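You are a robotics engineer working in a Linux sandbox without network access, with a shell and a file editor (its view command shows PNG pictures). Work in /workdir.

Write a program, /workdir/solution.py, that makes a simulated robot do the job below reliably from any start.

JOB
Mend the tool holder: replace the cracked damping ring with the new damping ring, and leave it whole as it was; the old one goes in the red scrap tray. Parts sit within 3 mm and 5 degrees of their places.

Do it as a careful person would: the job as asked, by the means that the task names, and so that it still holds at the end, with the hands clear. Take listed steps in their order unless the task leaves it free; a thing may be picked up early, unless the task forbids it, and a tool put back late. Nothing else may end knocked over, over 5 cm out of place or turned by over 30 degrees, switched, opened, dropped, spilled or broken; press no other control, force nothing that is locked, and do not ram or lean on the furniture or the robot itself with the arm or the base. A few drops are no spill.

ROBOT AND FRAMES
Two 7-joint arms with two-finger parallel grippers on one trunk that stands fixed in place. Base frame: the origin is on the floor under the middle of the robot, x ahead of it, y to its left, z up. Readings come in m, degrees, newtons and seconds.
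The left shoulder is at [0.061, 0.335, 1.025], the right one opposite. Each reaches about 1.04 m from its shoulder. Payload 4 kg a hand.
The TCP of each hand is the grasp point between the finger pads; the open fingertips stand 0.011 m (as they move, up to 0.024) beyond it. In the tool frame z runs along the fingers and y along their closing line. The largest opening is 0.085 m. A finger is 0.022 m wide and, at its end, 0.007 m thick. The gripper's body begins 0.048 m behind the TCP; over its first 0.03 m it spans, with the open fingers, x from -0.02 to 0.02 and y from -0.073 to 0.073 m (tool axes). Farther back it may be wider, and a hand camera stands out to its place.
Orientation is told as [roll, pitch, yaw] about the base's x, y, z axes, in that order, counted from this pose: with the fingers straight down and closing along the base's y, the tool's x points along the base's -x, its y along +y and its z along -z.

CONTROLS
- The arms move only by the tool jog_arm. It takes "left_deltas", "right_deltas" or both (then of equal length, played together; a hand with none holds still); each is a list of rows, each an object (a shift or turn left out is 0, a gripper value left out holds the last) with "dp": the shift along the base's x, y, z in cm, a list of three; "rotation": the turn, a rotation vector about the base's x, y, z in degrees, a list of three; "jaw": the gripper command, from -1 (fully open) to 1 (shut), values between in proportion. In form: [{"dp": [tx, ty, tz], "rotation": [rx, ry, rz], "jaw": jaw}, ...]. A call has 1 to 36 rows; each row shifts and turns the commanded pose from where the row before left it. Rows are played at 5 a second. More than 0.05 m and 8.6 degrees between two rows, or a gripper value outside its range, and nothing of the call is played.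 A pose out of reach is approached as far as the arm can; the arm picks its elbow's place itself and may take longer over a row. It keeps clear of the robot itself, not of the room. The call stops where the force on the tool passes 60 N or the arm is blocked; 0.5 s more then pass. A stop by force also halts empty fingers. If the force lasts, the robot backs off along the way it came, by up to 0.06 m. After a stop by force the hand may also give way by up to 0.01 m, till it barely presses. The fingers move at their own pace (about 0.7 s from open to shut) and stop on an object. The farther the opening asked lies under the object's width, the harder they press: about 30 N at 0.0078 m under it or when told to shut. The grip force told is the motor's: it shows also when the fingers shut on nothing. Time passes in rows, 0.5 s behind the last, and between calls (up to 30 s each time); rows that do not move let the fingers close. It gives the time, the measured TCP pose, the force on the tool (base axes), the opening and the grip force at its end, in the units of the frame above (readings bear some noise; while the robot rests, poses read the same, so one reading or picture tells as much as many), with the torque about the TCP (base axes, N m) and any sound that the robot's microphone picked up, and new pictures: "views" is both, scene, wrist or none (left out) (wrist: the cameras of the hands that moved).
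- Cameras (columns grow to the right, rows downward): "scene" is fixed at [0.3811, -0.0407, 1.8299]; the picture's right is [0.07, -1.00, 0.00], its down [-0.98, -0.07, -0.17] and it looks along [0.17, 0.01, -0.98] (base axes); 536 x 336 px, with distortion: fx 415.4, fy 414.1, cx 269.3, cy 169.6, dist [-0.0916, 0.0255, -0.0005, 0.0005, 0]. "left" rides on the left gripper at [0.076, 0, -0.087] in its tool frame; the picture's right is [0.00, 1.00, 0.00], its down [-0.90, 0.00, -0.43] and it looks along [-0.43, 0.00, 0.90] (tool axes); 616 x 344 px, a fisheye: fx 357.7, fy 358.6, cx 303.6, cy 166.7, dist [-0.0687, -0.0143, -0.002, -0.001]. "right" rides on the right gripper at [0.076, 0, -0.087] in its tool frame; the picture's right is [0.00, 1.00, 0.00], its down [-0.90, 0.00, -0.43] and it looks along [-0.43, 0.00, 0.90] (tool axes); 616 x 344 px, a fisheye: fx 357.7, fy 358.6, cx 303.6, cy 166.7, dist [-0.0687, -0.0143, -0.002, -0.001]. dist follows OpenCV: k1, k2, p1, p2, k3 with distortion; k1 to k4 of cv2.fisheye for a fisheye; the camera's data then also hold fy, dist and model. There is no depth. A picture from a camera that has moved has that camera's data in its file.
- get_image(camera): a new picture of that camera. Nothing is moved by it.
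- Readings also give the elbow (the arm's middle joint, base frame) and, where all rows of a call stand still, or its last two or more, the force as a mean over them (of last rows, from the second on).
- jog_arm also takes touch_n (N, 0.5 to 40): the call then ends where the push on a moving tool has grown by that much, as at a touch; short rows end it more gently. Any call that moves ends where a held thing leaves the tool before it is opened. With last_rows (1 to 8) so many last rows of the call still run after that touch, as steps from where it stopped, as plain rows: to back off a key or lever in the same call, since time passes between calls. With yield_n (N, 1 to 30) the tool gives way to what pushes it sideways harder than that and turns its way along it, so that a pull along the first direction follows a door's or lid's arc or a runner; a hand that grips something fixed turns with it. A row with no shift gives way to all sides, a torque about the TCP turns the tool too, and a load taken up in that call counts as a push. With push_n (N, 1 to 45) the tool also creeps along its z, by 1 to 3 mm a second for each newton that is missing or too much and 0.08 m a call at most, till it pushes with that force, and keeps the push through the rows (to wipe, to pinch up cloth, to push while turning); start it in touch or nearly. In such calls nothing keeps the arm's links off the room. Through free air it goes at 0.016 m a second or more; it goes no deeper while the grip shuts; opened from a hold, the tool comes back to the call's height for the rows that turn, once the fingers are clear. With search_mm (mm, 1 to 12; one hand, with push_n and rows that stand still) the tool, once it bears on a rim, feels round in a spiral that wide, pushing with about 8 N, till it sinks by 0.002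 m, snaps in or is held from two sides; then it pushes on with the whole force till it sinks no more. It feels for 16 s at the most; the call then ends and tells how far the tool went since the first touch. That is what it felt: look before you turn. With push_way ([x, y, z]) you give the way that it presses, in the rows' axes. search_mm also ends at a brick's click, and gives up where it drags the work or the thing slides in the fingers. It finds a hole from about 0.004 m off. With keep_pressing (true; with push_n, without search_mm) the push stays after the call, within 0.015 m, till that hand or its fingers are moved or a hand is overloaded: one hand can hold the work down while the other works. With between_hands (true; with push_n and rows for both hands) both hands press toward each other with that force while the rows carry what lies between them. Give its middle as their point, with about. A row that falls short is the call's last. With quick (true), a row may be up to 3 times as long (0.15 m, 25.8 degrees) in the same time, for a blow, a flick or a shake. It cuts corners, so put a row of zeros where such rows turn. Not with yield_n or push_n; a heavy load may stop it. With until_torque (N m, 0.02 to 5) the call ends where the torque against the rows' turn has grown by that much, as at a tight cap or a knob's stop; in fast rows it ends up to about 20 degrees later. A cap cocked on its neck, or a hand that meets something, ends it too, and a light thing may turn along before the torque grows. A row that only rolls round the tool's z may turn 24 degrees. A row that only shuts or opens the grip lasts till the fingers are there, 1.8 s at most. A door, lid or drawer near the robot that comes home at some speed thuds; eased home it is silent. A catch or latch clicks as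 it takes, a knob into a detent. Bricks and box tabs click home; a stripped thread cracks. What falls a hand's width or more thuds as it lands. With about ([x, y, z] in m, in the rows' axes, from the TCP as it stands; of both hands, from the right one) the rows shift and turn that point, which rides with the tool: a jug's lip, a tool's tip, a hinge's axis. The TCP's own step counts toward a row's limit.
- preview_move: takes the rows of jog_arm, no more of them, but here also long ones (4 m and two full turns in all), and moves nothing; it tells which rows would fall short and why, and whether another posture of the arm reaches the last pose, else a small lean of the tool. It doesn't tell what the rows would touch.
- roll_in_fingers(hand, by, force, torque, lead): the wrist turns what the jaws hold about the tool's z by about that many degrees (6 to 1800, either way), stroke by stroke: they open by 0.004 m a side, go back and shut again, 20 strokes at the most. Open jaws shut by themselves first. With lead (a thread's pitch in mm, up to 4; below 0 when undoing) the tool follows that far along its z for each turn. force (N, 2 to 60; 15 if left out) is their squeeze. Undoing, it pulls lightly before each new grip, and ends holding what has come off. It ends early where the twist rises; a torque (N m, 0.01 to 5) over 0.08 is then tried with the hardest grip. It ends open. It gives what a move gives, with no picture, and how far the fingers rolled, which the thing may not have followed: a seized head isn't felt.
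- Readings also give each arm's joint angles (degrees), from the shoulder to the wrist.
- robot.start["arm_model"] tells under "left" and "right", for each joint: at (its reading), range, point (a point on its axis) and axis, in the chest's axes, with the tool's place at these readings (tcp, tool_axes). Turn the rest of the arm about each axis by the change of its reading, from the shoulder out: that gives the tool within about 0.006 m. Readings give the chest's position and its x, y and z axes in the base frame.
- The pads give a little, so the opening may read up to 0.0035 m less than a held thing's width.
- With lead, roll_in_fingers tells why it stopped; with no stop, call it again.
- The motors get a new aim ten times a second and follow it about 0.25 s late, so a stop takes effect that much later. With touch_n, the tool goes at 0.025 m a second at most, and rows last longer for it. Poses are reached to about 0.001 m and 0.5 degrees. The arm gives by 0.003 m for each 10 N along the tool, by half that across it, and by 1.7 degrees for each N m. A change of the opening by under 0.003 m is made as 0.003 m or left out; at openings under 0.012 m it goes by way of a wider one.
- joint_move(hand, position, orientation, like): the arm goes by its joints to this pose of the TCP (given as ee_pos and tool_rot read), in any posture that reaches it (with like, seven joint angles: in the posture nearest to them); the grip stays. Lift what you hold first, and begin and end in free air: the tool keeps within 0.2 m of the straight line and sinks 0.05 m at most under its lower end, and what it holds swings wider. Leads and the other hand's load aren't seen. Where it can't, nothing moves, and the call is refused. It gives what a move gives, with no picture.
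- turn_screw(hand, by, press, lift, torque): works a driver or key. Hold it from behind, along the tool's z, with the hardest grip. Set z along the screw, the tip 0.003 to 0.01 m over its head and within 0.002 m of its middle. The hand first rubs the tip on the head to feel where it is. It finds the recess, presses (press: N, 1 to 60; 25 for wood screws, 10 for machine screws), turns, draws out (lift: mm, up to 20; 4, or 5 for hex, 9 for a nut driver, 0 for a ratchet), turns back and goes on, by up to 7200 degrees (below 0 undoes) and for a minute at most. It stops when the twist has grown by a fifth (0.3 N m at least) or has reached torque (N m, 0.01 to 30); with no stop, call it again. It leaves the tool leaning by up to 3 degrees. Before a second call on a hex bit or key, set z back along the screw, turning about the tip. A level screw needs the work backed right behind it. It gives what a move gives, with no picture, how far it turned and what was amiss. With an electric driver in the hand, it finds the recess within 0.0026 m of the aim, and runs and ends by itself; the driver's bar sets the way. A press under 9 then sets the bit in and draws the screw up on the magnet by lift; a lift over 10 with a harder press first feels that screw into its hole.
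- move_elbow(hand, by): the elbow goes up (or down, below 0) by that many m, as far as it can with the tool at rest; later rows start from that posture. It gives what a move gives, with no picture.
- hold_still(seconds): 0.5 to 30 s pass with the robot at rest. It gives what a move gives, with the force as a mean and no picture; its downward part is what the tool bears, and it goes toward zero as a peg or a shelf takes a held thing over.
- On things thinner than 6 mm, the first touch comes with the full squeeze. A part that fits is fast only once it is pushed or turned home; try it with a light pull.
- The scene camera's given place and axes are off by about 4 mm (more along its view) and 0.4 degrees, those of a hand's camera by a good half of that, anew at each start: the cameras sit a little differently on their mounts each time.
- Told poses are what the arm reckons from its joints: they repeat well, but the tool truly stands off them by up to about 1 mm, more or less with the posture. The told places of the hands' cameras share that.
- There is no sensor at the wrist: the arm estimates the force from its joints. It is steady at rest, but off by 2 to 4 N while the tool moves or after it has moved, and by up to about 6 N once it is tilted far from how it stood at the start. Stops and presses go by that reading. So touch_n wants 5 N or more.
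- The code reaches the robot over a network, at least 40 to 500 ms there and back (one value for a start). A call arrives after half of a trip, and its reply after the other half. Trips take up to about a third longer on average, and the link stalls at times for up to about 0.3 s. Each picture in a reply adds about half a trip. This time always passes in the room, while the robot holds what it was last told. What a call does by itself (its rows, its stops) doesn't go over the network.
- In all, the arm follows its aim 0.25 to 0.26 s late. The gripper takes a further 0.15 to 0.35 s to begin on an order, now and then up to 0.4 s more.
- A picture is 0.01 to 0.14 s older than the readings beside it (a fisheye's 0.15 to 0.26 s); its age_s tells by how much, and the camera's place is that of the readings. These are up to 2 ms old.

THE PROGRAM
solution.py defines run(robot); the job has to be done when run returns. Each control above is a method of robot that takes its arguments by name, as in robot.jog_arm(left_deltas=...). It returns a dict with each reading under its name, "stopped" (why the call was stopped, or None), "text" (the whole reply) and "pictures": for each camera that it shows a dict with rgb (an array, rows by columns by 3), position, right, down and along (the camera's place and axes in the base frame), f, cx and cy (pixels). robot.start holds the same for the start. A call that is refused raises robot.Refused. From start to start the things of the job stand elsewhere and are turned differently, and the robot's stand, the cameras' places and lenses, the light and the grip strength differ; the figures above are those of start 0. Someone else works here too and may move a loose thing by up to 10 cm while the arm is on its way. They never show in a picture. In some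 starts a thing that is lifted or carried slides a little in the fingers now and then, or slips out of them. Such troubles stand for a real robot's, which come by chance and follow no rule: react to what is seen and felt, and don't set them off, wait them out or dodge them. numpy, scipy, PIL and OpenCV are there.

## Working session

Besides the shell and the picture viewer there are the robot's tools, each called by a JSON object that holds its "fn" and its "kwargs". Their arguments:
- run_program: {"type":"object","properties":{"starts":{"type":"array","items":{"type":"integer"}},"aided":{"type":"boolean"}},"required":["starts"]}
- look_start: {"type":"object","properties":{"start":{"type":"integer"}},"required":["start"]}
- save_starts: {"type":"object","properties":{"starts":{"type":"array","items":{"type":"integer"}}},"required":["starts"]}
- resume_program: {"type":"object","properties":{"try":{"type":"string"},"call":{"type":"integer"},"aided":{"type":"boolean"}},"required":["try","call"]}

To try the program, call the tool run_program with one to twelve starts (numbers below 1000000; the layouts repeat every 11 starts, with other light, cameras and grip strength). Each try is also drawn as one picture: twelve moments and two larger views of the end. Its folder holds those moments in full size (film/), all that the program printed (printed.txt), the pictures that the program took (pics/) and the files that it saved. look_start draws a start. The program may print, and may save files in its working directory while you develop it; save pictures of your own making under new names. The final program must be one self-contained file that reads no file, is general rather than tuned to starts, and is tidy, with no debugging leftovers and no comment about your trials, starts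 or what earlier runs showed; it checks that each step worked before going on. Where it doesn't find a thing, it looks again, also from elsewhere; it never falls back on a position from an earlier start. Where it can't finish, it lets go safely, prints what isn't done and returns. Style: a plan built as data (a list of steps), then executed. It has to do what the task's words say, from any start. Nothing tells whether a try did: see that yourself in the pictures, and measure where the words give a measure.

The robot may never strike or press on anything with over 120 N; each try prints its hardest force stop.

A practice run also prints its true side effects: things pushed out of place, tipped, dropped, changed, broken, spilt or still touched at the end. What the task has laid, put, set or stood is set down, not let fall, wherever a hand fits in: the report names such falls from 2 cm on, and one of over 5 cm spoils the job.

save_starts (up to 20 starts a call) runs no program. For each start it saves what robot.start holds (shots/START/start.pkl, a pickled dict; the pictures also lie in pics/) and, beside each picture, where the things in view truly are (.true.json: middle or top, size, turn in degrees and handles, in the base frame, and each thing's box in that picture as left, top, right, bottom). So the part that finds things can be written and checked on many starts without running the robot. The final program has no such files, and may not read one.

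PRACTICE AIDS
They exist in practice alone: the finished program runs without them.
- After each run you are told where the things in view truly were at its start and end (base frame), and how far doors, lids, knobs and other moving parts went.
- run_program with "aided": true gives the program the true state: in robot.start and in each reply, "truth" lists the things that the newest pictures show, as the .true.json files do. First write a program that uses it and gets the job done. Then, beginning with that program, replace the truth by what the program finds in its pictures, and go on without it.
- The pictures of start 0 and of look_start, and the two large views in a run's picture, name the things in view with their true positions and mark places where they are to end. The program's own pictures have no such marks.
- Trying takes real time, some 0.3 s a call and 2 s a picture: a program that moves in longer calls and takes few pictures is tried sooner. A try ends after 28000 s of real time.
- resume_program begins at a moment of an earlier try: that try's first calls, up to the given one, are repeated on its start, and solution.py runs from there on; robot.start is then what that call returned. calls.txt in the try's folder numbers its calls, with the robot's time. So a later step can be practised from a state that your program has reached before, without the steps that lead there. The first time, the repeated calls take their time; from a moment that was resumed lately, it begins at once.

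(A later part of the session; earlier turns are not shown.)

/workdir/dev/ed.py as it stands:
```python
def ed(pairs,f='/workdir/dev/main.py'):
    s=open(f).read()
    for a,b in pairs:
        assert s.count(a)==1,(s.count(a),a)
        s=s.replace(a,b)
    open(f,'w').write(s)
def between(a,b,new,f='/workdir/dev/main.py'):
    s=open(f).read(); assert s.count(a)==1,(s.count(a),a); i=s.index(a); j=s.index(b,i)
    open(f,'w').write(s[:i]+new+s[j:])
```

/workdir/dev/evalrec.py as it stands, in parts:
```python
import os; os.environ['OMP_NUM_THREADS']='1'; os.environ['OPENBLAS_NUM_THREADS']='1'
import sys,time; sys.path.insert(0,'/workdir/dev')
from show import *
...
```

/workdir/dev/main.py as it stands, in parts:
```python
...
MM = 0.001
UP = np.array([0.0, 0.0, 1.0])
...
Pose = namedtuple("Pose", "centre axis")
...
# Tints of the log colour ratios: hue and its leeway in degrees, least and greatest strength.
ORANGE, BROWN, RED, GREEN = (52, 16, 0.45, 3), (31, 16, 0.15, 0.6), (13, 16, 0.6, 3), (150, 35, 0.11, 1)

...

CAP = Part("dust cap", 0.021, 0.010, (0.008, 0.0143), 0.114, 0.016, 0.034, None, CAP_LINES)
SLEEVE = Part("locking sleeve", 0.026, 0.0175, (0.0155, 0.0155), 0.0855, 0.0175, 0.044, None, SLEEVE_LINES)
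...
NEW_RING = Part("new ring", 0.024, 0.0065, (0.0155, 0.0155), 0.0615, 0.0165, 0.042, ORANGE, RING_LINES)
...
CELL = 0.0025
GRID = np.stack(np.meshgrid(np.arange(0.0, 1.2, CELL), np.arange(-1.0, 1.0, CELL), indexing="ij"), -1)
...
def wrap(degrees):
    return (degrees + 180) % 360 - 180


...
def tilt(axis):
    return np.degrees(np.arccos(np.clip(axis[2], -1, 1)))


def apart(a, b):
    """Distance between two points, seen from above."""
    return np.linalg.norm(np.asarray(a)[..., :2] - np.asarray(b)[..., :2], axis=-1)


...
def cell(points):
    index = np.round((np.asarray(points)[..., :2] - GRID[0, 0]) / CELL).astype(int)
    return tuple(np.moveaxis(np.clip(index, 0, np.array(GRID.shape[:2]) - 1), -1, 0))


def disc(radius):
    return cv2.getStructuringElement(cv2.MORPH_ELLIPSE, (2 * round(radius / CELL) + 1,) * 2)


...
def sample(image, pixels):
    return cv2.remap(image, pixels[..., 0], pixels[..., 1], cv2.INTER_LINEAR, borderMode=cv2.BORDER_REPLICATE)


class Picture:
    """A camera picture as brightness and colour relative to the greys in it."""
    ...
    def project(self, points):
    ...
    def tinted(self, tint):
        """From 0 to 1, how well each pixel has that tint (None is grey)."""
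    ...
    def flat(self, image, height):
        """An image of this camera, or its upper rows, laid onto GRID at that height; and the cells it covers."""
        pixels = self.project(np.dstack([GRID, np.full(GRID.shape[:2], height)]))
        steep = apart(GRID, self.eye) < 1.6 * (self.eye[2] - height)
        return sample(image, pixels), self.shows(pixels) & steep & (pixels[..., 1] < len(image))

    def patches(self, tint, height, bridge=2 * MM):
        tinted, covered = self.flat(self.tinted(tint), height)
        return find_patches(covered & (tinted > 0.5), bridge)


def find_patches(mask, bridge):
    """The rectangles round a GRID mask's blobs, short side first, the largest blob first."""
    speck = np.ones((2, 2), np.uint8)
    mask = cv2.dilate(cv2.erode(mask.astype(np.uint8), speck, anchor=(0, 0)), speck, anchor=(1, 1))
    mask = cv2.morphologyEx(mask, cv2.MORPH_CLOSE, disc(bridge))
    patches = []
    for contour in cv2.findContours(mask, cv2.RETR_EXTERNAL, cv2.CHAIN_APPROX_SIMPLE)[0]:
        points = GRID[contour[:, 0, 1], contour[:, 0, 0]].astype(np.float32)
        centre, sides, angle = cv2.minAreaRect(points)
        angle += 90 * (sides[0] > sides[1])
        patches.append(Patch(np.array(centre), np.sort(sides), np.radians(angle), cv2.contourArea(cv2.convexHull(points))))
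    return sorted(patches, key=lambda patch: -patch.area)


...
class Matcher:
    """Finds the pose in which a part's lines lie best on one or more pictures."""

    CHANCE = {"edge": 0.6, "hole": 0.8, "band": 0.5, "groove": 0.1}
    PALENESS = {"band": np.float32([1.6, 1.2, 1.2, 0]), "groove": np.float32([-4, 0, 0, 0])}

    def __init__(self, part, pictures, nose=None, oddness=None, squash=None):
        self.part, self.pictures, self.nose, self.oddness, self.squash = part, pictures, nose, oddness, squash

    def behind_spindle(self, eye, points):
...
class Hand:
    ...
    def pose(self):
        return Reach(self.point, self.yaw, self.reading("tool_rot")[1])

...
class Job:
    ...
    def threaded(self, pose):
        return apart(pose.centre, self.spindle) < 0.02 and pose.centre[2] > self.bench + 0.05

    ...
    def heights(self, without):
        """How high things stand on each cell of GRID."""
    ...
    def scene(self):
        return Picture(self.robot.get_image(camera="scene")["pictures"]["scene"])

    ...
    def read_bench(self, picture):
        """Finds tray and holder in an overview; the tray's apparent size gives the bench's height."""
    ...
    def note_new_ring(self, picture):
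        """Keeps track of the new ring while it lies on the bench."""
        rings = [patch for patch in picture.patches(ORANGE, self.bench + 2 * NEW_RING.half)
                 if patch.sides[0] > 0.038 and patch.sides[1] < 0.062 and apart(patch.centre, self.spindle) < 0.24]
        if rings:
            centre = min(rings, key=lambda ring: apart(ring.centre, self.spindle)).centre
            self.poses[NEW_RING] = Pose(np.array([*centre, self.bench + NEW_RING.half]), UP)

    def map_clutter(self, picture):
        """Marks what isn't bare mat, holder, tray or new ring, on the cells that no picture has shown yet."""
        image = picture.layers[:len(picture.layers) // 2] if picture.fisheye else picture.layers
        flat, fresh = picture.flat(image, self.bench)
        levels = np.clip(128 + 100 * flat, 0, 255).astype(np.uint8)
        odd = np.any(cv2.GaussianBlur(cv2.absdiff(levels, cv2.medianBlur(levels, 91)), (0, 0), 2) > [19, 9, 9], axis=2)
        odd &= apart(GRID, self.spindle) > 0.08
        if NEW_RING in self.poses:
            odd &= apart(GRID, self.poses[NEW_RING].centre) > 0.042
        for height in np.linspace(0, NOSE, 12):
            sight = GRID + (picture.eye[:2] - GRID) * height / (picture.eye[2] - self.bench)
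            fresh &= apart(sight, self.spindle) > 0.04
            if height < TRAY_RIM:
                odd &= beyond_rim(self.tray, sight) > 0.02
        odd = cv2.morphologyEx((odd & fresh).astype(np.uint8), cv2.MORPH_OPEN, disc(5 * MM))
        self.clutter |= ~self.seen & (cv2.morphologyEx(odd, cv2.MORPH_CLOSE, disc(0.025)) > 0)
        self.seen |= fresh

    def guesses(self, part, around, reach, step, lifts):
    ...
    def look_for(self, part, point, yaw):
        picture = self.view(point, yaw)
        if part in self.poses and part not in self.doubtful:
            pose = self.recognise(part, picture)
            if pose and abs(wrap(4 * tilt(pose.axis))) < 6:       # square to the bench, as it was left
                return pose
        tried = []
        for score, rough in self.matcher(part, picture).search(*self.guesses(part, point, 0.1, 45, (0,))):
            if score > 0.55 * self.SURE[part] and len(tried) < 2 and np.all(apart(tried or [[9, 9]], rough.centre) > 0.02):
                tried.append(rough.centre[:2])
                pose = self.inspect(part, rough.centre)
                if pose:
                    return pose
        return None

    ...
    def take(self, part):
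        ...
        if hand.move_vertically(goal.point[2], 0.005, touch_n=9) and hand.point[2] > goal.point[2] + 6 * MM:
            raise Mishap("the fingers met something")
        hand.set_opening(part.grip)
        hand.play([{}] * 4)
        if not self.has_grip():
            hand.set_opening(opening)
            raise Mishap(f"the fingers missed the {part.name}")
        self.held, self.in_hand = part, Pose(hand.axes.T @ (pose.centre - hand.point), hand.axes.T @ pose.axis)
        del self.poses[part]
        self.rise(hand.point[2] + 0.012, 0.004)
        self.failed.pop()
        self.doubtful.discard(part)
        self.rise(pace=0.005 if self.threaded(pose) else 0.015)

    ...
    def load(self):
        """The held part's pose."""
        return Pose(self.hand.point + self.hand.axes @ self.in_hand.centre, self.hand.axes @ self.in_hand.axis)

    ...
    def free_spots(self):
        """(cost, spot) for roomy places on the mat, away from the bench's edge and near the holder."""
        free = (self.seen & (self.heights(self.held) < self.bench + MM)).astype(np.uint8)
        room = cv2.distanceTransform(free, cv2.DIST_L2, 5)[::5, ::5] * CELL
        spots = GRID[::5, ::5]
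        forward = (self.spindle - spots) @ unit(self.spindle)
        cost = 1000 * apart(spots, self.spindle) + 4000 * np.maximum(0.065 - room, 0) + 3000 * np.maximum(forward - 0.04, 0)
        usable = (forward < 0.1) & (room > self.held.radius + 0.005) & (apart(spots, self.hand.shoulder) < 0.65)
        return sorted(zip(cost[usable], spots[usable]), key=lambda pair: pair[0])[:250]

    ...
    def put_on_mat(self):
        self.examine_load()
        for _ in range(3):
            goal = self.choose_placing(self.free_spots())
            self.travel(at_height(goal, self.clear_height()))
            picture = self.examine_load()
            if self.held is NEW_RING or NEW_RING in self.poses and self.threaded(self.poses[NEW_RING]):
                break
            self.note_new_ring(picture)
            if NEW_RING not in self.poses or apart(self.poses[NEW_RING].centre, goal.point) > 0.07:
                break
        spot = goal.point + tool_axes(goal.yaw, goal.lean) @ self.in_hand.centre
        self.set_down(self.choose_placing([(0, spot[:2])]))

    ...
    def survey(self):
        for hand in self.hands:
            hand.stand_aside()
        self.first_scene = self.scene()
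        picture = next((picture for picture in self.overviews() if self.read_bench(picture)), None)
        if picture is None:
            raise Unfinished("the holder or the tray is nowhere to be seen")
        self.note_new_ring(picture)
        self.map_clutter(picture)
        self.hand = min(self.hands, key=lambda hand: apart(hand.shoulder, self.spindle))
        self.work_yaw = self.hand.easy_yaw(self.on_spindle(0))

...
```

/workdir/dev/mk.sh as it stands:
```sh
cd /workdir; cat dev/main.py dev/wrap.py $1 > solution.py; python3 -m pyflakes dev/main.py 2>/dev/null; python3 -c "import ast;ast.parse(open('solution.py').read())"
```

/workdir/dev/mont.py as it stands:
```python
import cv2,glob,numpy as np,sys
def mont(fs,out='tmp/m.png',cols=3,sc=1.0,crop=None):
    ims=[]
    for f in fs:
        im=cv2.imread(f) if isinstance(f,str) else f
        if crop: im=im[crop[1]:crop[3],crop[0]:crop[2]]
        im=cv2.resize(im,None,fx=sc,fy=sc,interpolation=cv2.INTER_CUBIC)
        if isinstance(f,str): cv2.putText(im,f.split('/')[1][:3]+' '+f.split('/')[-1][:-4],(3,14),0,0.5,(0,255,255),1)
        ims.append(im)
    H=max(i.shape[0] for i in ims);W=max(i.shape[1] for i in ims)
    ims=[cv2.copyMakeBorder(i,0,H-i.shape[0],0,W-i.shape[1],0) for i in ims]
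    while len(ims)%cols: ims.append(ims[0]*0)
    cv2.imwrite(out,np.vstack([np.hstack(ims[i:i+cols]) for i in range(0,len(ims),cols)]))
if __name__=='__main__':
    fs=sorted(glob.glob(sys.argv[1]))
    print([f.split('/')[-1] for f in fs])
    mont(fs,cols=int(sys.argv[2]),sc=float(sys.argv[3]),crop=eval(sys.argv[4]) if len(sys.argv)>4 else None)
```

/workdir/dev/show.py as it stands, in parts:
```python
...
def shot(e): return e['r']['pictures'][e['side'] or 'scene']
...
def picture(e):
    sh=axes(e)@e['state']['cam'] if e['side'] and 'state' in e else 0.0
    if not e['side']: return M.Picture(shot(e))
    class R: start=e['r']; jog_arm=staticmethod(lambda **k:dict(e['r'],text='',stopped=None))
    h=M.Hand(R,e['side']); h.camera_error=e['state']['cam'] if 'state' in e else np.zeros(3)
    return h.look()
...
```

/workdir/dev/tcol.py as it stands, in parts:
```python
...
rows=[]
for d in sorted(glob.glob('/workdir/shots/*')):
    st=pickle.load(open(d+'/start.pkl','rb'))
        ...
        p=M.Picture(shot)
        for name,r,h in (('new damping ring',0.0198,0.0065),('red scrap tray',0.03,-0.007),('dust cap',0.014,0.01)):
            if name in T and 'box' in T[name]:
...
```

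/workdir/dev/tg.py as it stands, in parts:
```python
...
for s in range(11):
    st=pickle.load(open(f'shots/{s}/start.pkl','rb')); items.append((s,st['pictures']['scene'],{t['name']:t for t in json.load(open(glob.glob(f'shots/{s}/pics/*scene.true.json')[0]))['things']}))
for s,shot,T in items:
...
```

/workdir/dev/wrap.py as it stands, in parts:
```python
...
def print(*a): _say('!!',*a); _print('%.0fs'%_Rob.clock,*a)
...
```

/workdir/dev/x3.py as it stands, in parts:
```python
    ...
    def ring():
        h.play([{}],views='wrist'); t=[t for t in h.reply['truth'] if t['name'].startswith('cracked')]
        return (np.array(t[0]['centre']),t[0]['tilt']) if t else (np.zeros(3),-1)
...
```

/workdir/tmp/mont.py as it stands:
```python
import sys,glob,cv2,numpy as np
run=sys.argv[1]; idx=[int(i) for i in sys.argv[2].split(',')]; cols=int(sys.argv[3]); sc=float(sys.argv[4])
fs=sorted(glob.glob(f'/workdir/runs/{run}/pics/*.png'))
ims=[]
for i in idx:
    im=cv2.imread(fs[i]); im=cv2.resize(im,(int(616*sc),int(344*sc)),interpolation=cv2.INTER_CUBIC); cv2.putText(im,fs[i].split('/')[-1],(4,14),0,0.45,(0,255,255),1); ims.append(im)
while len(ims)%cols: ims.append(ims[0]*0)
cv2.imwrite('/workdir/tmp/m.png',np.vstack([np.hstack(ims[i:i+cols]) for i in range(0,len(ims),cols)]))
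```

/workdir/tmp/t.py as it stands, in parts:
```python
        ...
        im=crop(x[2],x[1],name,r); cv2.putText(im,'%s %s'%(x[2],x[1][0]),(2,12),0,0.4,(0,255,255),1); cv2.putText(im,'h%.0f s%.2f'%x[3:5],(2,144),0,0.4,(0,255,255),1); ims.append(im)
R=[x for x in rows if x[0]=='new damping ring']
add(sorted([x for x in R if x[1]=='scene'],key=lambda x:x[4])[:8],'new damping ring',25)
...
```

```bash
cd /workdir && cat > tmp/e.py <<'EOF'
import sys; sys.path.insert(0,'/workdir/dev')
from ed import *
ed([('(52, 16, 0.45, 3)','(61, 24, 0.24, 3)')])
EOF
python3 tmp/e.py && timeout 560 python3 dev/evalrec.py 035,034,021_start7,028_start3,028_start4 5 n
```

```text
== new ring 89 time 4.1
 true mat 32 [0.76 2.58 2.6  3.42 3.44] 4.49
 true spindle 12 [2.   2.18 2.33 2.35 2.35] 2.38
  MISS 035_start25 101 s -0.00 true 4.48 err 136 tilt 90/0 z 0.857
  MISS 035_start25 137 s -0.00 true -0.00 err 22 tilt 90/0 z 0.857
  MISS 035_start25 139 s -0.00 true 4.29 err 189 tilt 90/0 z 0.857
  MISS 035_start25 141 s 0.42 true -0.00 err 339 tilt 90/0 z 0.857
  MISS 035_start25 143 s -0.00 true 2.20 err 318 tilt 90/0 z 0.857
  MISS 035_start25 145 s -0.00 true 4.26 err 174 tilt 90/0 z 0.857
  MISS 035_start25 155 s -0.00 true -0.00 err 194 tilt 90/0 z 0.857
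  false 028_start4 42 s 3.39 err 23 tilt 86/0 z 0.875 
  false 021_start7 129 s 0.51 err 3 tilt 26/0 z 0.910 
  false 028_start4 259 s 0.41 err 6 tilt 29/0 z 0.918 
  false 035_start22 436 s 0.37 err 1 tilt 32/0 z 0.912 
  false 028_start3 48 s 0.11 err 316 tilt 90/0 z 0.875 
  false 034_start23 209 s 0.02 err 3 tilt 26/0 z 0.909 /workdir/dev/main.py:275: RuntimeWarning: divide by zero encountered in divide
  along = np.clip(np.minimum(nearest, -offset[..., 2] / ray[..., 2]), 0, 1)
```

```bash
cd /workdir && cat > tmp/e.py <<'EOF'
import sys; sys.path.insert(0,'/workdir/dev')
from ed import *
ed([('-offset[..., 2] / ray[..., 2])','-offset[..., 2] / (ray[..., 2] + 1e-9))')])
EOF
python3 tmp/e.py; cat > dev/tsurvey2.py <<'EOF'
import sys,pickle,glob,json,os; sys.path.insert(0,'/workdir/dev')
from main import *; from mont import mont
np.set_printoptions(precision=1,suppress=True,linewidth=200)
class R: pass
ims=[];E=[]
for d in sorted(glob.glob('/workdir/shots/*')):
    s=os.path.basename(d)
    r=R(); r.start=pickle.load(open(f'{d}/start.pkl','rb')); j=Job(r); p=Picture(r.start['pictures']['scene'])
    T={t['name']:t for t in json.load(open(glob.glob(f'{d}/pics/*scene.true.json')[0]))['things']}
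    ok=j.read_bench(p)
    if not ok:
        print(s,'fail',j.bench,[(q.sides*1000) for q in p.patches(RED,0.868)[:1]],[(q.sides*1000) for q in p.patches(GREEN,0.858,0.02)[:3]])
        im=r.start['pictures']['scene']['rgb'][:,:,::-1].copy(); cv2.putText(im,s,(5,25),0,1,(0,255,255),2); ims.append(im); continue
    j.note_new_ring(p)
    e=[j.bench-0.85,apart(j.spindle,T['dust cap']['centre']),apart(j.tray.centre,T['red scrap tray']['centre']) if 'red scrap tray' in T else 0,apart(j.poses[NEW_RING].centre,T['new damping ring']['centre']) if NEW_RING in j.poses else np.nan]
    E.append(e)
    if not (abs(e[0])<0.035 and e[1]<0.025 and e[2]<0.02 and e[3]<0.025): print(s,np.array(e)*1000)
print(len(E),np.nanpercentile(np.array(E)*1000,[0,50,100],axis=0))
mont(ims,cols=5,sc=0.48)
EOF
python3 dev/tsurvey2.py
```

```text
2012 [20.4  2.8  5.2  nan]
2048 fail 0.8612035898874822 [array([113.1, 132.6])] [array([202.3, 298.5]), array([125.6, 203. ]), array([90.2, 91.9])]
90 [[-17.4   0.    0.    0. ]
 [  0.3   5.4   5.2   5.5]
 [ 20.4  13.4  11.9  13.1]]
```

View /workdir/tmp/m.png

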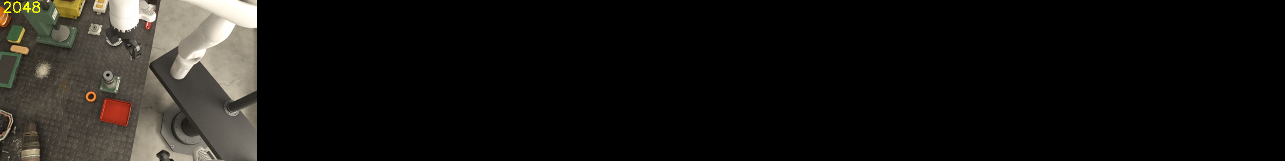

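```bash
cd /workdir && cat > tmp/t.py <<'EOF'
import sys,pickle,glob,json,os; sys.path.insert(0,'/workdir/dev')
from main import *; from mont import mont
np.set_printoptions(precision=1,suppress=True,linewidth=200)
class R: pass
ims=[]
for s in (2048,2012):
    r=R(); r.start=pickle.load(open(f'shots/{s}/start.pkl','rb')); j=Job(r); p=Picture(r.start['pictures']['scene'])
    print(j.read_bench(p),j.bench)
    print([(q.centre*1000,q.sides*1000) for q in p.patches(GREEN,j.bench+0.008,0.02)[:6]])
    print([(q.centre*1000,q.sides*1000) for q in p.patches(ORANGE,j.bench+0.013) if apart(q.centre,[0.6,0])<0.3][:6])
    rgb=r.start['pictures']['scene']['rgb'][:,:,::-1].copy()
    ims+=[rgb,np.uint8(255*np.dstack([p.tinted(ORANGE),p.tinted(GREEN),p.tinted(RED)]))]
mont(ims,cols=2,sc=1.15)
EOF
python3 tmp/t.py
```

```text
False 0.8612035898874822
[(array([ 544. , -866.1]), array([201. , 303.7])), (array([ 850.5, -801.1]), array([123.5, 201.9])), (array([ 731.3, -966.3]), array([ 67.5, 107.5])), (array([ 451.5, -424.8]), array([56.2, 88.2])), (array([ 399.8, -441.2]), array([12.3, 29.6]))]
[]
True 0.8703512682414345
[(array([1027.5, -162.5]), array([165., 340.])), (array([1148.4,   79.8]), array([ 89.7, 195. ])), (array([617.5,  41.3]), array([90. , 92.5]))]
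[(array([467.5,  51.2]), array([ 90. , 522.5])), (array([832.4,  99.5]), array([20.1, 43.7]))]
```

View /workdir/tmp/m.png

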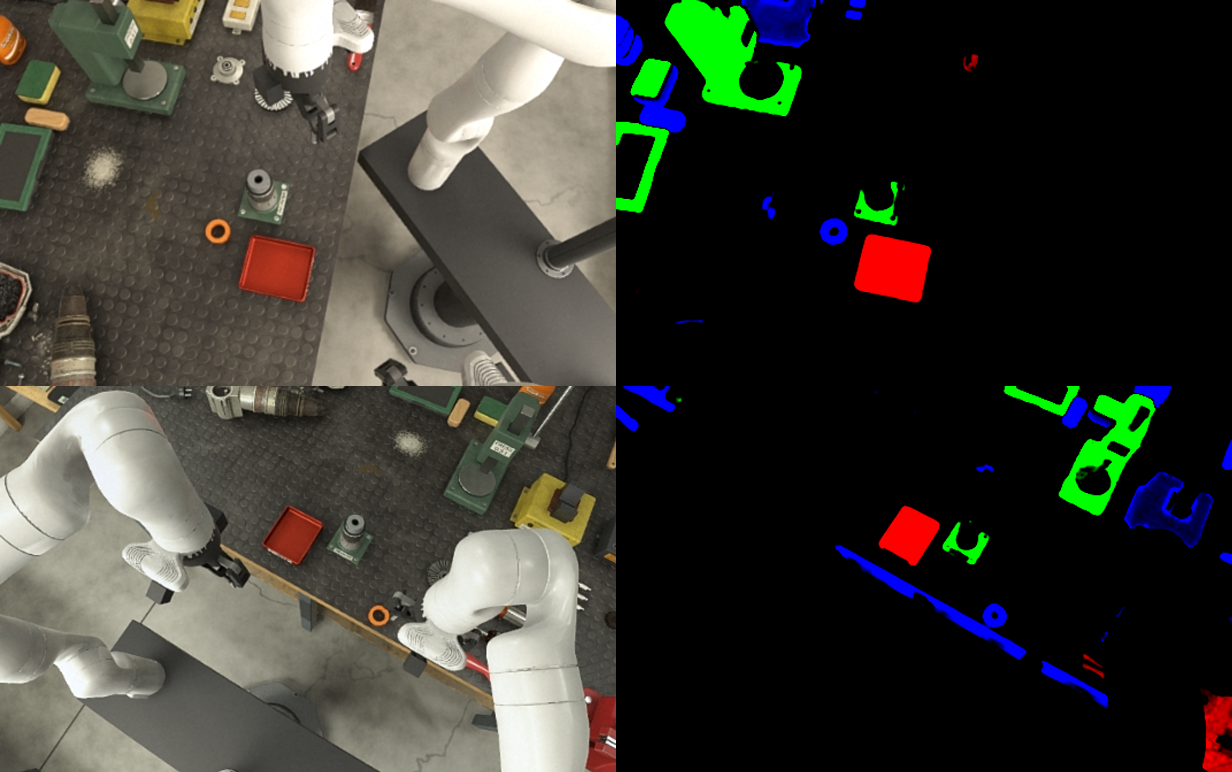

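```bash
cd /workdir && cat > tmp/e.py <<'EOF'
import sys; sys.path.insert(0,'/workdir/dev')
from ed import *
between('''    mask = cv2.morphologyEx(mask, cv2.MORPH_CLOSE, disc(bridge))
''','''        centre, sides, angle = cv2.minAreaRect(points)''','''    labels = cv2.connectedComponents(cv2.dilate(mask, disc(bridge)))[1][mask > 0]
    marked, patches = np.float32(GRID[mask > 0]), []
    for label in np.unique(labels):
        points = marked[labels == label]
''')
between('''        rings = [patch for patch in picture.patches(ORANGE''','''    def map_clutter''','''        tinted, covered = picture.flat(picture.tinted(ORANGE), self.bench + 2 * NEW_RING.half)
        radii = apart(GRID[:21, :21], GRID[10, 10])
        wall, hole = abs(radii - 0.02) < 3 * MM, radii < 8 * MM
        likeness = cv2.filter2D(tinted * covered, -1, wall / wall.sum() - hole / hole.sum())
        likeness[apart(GRID, self.spindle) > 0.3] = 0
        if likeness.max() > 0.65:
            centre = GRID.reshape(-1, 2)[likeness.argmax()]
            self.poses[NEW_RING] = Pose(np.array([*centre, self.bench + NEW_RING.half]), UP)

''')
EOF
python3 tmp/e.py; python3 dev/tsurvey2.py 2>&1 | head -12; cat > dev/tclutter.py <<'EOF'
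import sys; sys.path.insert(0,'/workdir/dev')
from show import *
class R: start=pickle.load(open('/workdir/shots/0/start.pkl','rb'))
ims=[]
for run in sys.argv[1].split(','):
    L=load(run); j=M.Job(R); sc=[e for e in L if not e['side']]; p=M.Picture(shot(sc[1])); j.read_bench(p); j.note_new_ring(p); j.map_clutter(p)
    im=p.flat(shot(sc[1])['rgb'][:,:,::-1].copy(),j.bench)[0]
    W=[e for e in L if e['side']]; st=next(e['state'] for e in L if 'state' in e)
    def draw(im):
        im=im.copy(); h=j.heights(None)>j.bench+0.001; im[h]=im[h]*0.7+np.array([76,0,0]); im[~j.seen]=im[~j.seen]*0.7+np.array([0,0,76])
        i,k=M.cell(j.spindle); return cv2.getRectSubPix(im,(300,240),(float(k),float(i)+20))
    ims.append(draw(im))
    j.spindle=st['spindle']; j.bench=st['bench']
    for e in W[1:4]: j.map_clutter(picture(e))
    ims.append(draw(im))
mont(ims,cols=int(sys.argv[2]),sc=float(sys.argv[3]))
EOF
python3 dev/tclutter.py 035_start22 2 2; cp tmp/m.png tmp/m2.png; python3 tmp/mont.py 035_start22 3,15,16,17 2 1.0
```

```text
91 [[-17.4   0.    0.    0.5]
 [  0.3   5.6   5.2   5.1]
 [ 20.4  19.   11.9  14.9]]
Traceback (most recent call last):
  File "/workdir/dev/tsurvey2.py", line 19, in <module>
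    mont(ims,cols=5,sc=0.48)
    ~~~~^^^^^^^^^^^^^^^^^^^^
  File "/workdir/dev/mont.py", line 10, in mont
    H=max(i.shape[0] for i in ims);W=max(i.shape[1] for i in ims)
ValueError: max() iterable argument is empty
```

View /workdir/tmp/m2.png

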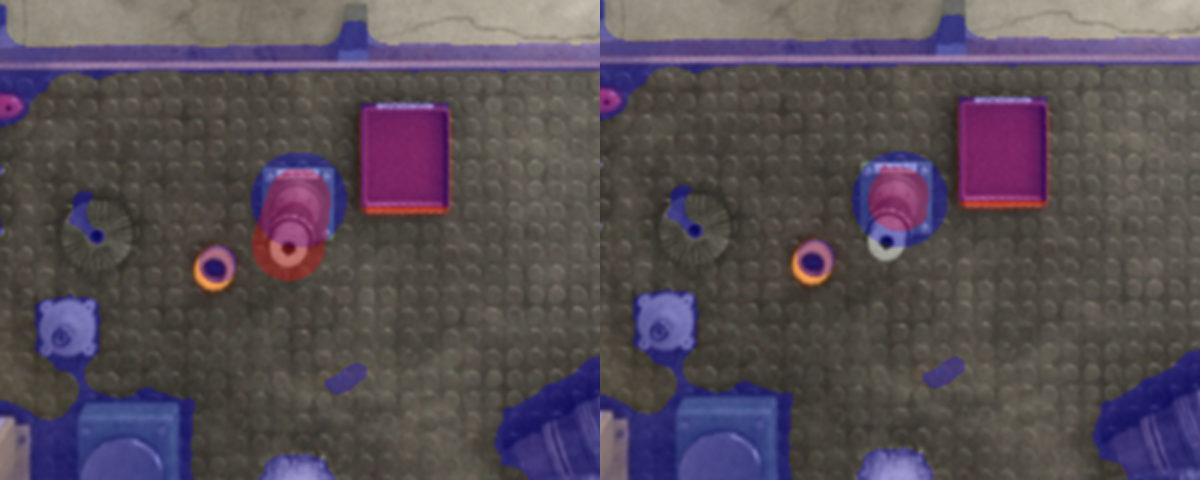

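View /workdir/tmp/m.png

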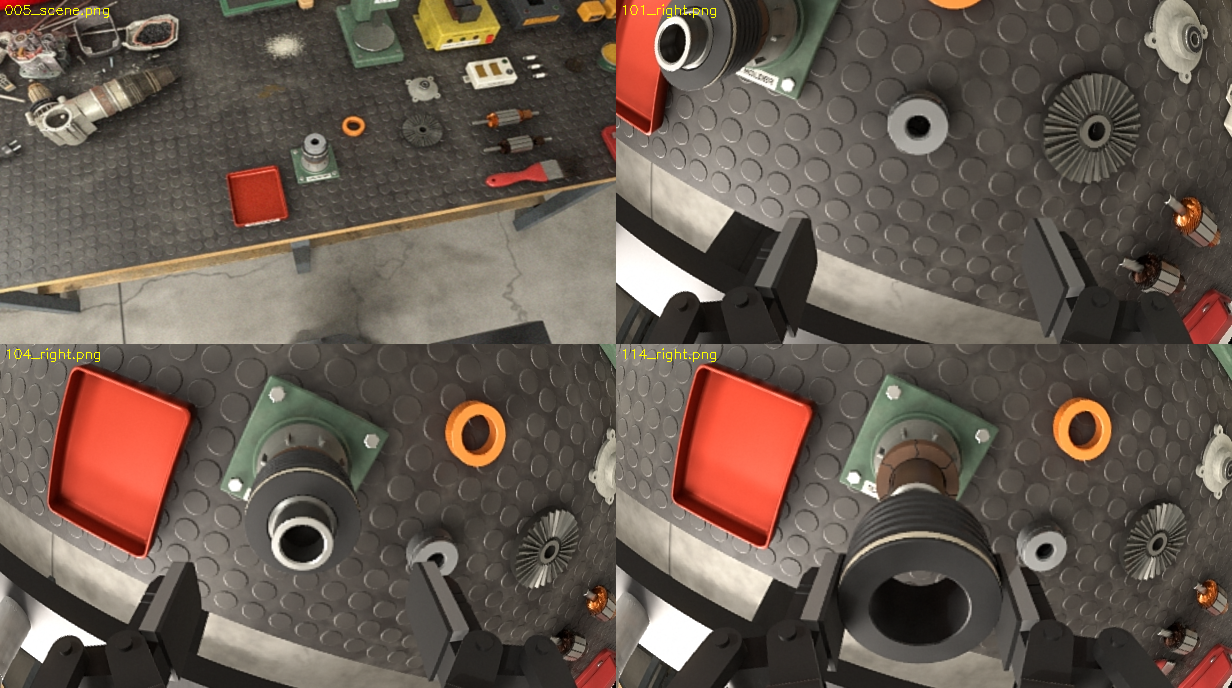

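```bash
cd /workdir && cat > tmp/t.py <<'EOF'
import sys; sys.path.insert(0,'/workdir/dev')
from show import *
class R: start=pickle.load(open('/workdir/shots/0/start.pkl','rb'))
ims=[]
for run in '035_start22,035_start25,035_start19,034_start23'.split(','):
    L=load(run); j=M.Job(R); sc=[e for e in L if not e['side']]; p=M.Picture(shot(sc[1])); j.read_bench(p); j.note_new_ring(p)
    W=[e for e in L if e['side']]; st=next(e['state'] for e in L if 'state' in e); j.spindle=st['spindle']; j.bench=st['bench']
    for q,e in [(p,sc[1])]+[(picture(e),e) for e in W[0:4]]:
        j.seen[:]=0; j.clutter[:]=0; j.map_clutter(q)
        im=q.flat(shot(e)['rgb'][:,:,::-1].copy(),j.bench)[0]
        im[j.clutter]=im[j.clutter]*0.7+np.array([76,0,0]); im[~j.seen]=im[~j.seen]*0.5
        i,k=M.cell(j.spindle); ims.append(cv2.getRectSubPix(im,(256,200),(float(k),float(i)+10)))
mont(ims,cols=5,sc=1)
EOF
python3 tmp/t.py
```

```text
(no output)
```

View /workdir/tmp/m.png

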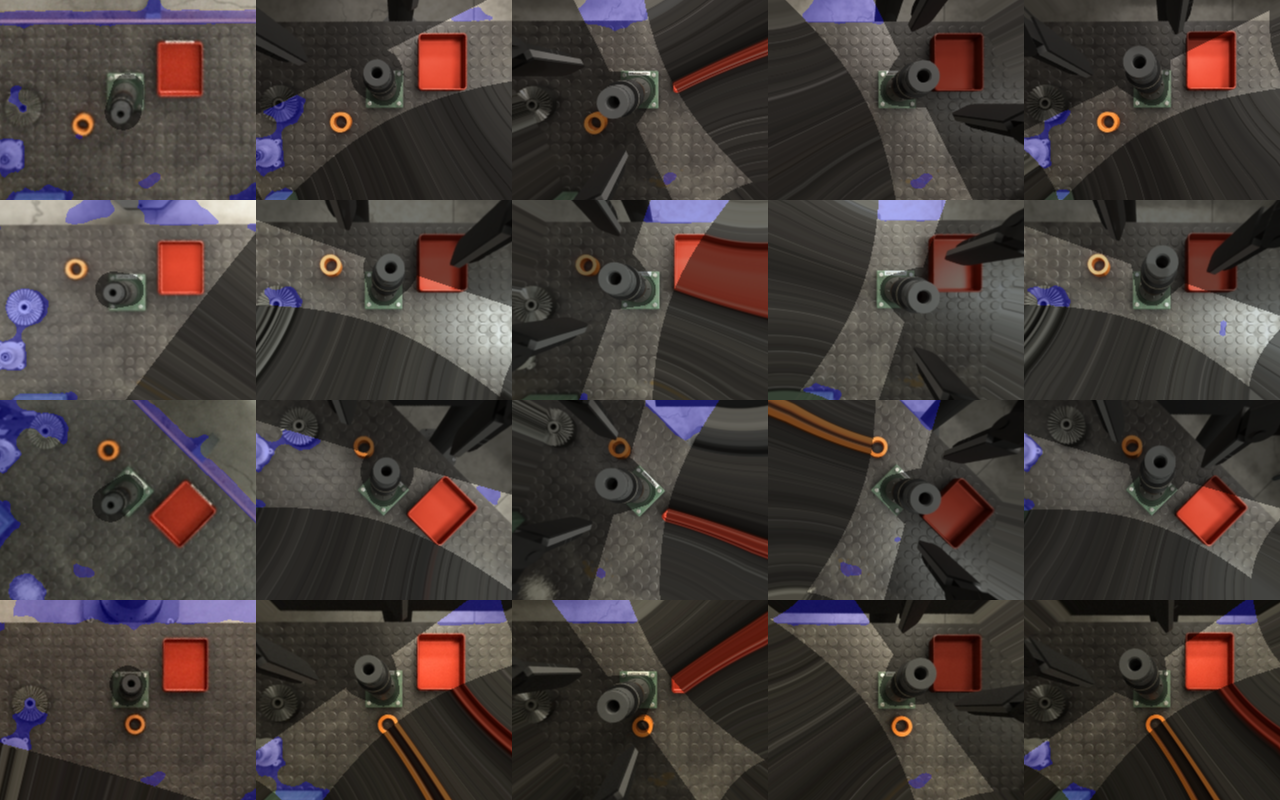

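```bash
cd /workdir && cat > tmp/e.py <<'EOF'
import sys; sys.path.insert(0,'/workdir/dev')
from ed import *
ed([
('''def apart(a, b):''','''def slant(axis):
    """Degrees by which a part is off standing on an end or lying on its side."""
    return abs(wrap(4 * tilt(axis))) / 4


def apart(a, b):'''),
('''            if pose and abs(wrap(4 * tilt(pose.axis))) < 6:       # square to the bench, as it was left
''','''            if pose and slant(pose.axis) < 1.5:
'''),
('''        """Marks what isn't bare mat, holder, tray or new ring, on the cells that no picture has shown yet."""
''','''        """Marks what isn't bare mat, holder, tray or new ring."""
        self.note_new_ring(picture)
'''),
('''        flat, fresh = picture.flat(image, self.bench)''','''        flat, shown = picture.flat(image, self.bench)'''),
('''            fresh &= apart(sight''','''            shown &= apart(sight'''),
('''(odd & fresh)''','''(odd & shown)'''),
('''        self.clutter |= ~self.seen & (cv2.morphologyEx(odd, cv2.MORPH_CLOSE, disc(0.025)) > 0)
        self.seen |= fresh
''','''        self.clutter |= cv2.morphologyEx(odd, cv2.MORPH_CLOSE, disc(0.025)) > 0
        self.seen |= shown
'''),
('''        self.note_new_ring(picture)
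        self.map_clutter(picture)
''','''        self.map_clutter(picture)
'''),
('''        del self.poses[part]
''','''        del self.poses[part]
        if slant(pose.axis) > 8 and not self.threaded(pose):        # it leant on something
            self.clutter |= apart(GRID, pose.centre) < part.radius
'''),
('''        free = (self.seen & (self.heights(self.held) < self.bench + MM)).astype(np.uint8)
        room = cv2.distanceTransform(free, cv2.DIST_L2, 5)[::5, ::5] * CELL
''','''        free = self.seen & (self.heights(self.held) < self.bench + MM) & ~cv2.dilate(np.uint8(self.clutter), disc(0.015))
        room = cv2.distanceTransform(free, cv2.DIST_L2, 5)[::5, ::5] * CELL
'''),
])
EOF
python3 tmp/e.py; python3 - <<'EOF'
import numpy as np
a=np.array([True,True,False]); b=np.uint8([0,1,0]); print(a & ~b, (a & ~b).dtype)
EOF
sed -i 's/j.note_new_ring(p); j.map_clutter(p)/j.map_clutter(p)/' dev/tclutter.py; python3 dev/tclutter.py 035_start22,035_start25,035_start19,034_start23,035_start18,035_start20,035_start21,035_start24 4 1.05
```

```text
[1 0 0] uint8
```

View /workdir/tmp/m.png

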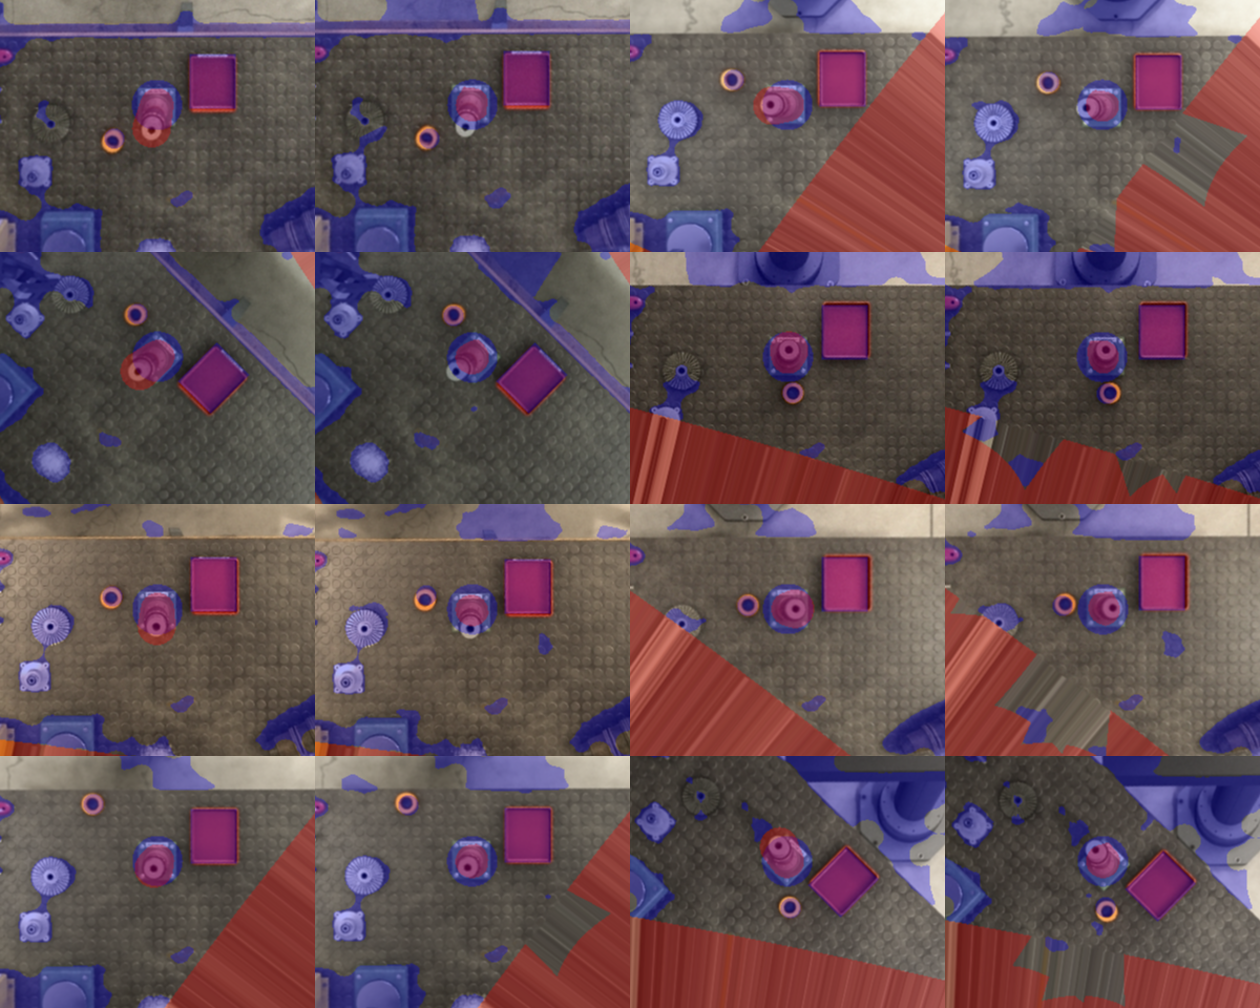

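```bash
cd /workdir && cat > tmp/e.py <<'EOF'
import sys; sys.path.insert(0,'/workdir/dev')
from ed import *
ed([('usable = (forward < 0.1)','usable = (forward < 0.08)')])
EOF
python3 tmp/e.py; cat > dev/extremes.py <<'EOF'
import sys,pickle,glob,json,os; sys.path.insert(0,'/workdir/dev')
import numpy as np, cv2
import main as M
ang=np.linspace(0,2*np.pi,32,endpoint=False); circ=np.c_[np.cos(ang),np.sin(ang),0*ang]
rows={}
for d in sorted(glob.glob('/workdir/shots/2???')):
    s=int(os.path.basename(d)); st=pickle.load(open(d+'/start.pkl','rb'))
    T={t['name']:t for c in ('scene','left','right') for t in json.load(open(f'{d}/pics/000_{c}.true.json'))['things']}
    c=np.array(T['dust cap']['centre']); cam='left' if c[1]>0 else 'right'
    shot=st['pictures'][cam]; rgb=shot['rgb'].astype(np.float32); g=rgb.mean(2); p=M.Picture(shot)
    px=p.project((np.array([*c[:2],0.85])+0.1*circ)[None]); mat=np.median(M.sample(rgb,px)[0],0)
    cap=np.median(M.sample(g,p.project((c+0.014*circ+0.01*M.UP)[None])))
    lap=np.abs(g-cv2.medianBlur(g,3)); noise=np.percentile(lap[g<np.percentile(g,30)],70)
    g1=cv2.GaussianBlur(g,(0,0),0.5); sharp=np.percentile(np.abs(cv2.Sobel(g1,-1,1,0)),99.8)/np.percentile(np.abs(cv2.Sobel(cv2.GaussianBlur(g,(0,0),2),-1,1,0)),99.8)
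    rows[s]=dict(mat=mat.mean(),warm=np.log(mat[0]/mat[2]),contrast=np.log(cap/mat.mean()),noise=noise/mat.mean(),sharp=sharp,green=np.log(mat[1]**2/mat[0]/mat[2]))
for k in rows[2000]:
    o=sorted(rows,key=lambda s:rows[s][k]); print(k,[(s,round(float(rows[s][k]),2)) for s in o[:3]],'med %.2f'%rows[o[len(o)//2]][k],[(s,round(float(rows[s][k]),2)) for s in o[-3:]])
EOF
python3 dev/extremes.py; sh dev/mk.sh
```

```text
mat [(2040, 46.34), (2027, 46.42), (2022, 47.16)] med 68.03 [(2042, 90.45), (2017, 90.48), (2031, 96.12)]
warm [(2023, 0.02), (2073, 0.05), (2015, 0.08)] med 0.23 [(2004, 0.41), (2027, 0.43), (2000, 0.45)]
contrast [(2062, -1.01), (2079, -0.94), (2040, -0.8)] med 0.78 [(2025, 0.91), (2018, 0.92), (2002, 0.93)]
noise [(2042, 0.01), (2001, 0.01), (2067, 0.01)] med 0.02 [(2022, 0.04), (2064, 0.04), (2058, 0.04)]
sharp [(2050, 1.69), (2052, 1.73), (2005, 1.73)] med 2.12 [(2060, 2.41), (2033, 2.42), (2076, 2.5)]
green [(2008, -0.12), (2038, -0.08), (2034, -0.07)] med 0.00 [(2026, 0.11), (2051, 0.13), (2014, 0.13)]
```

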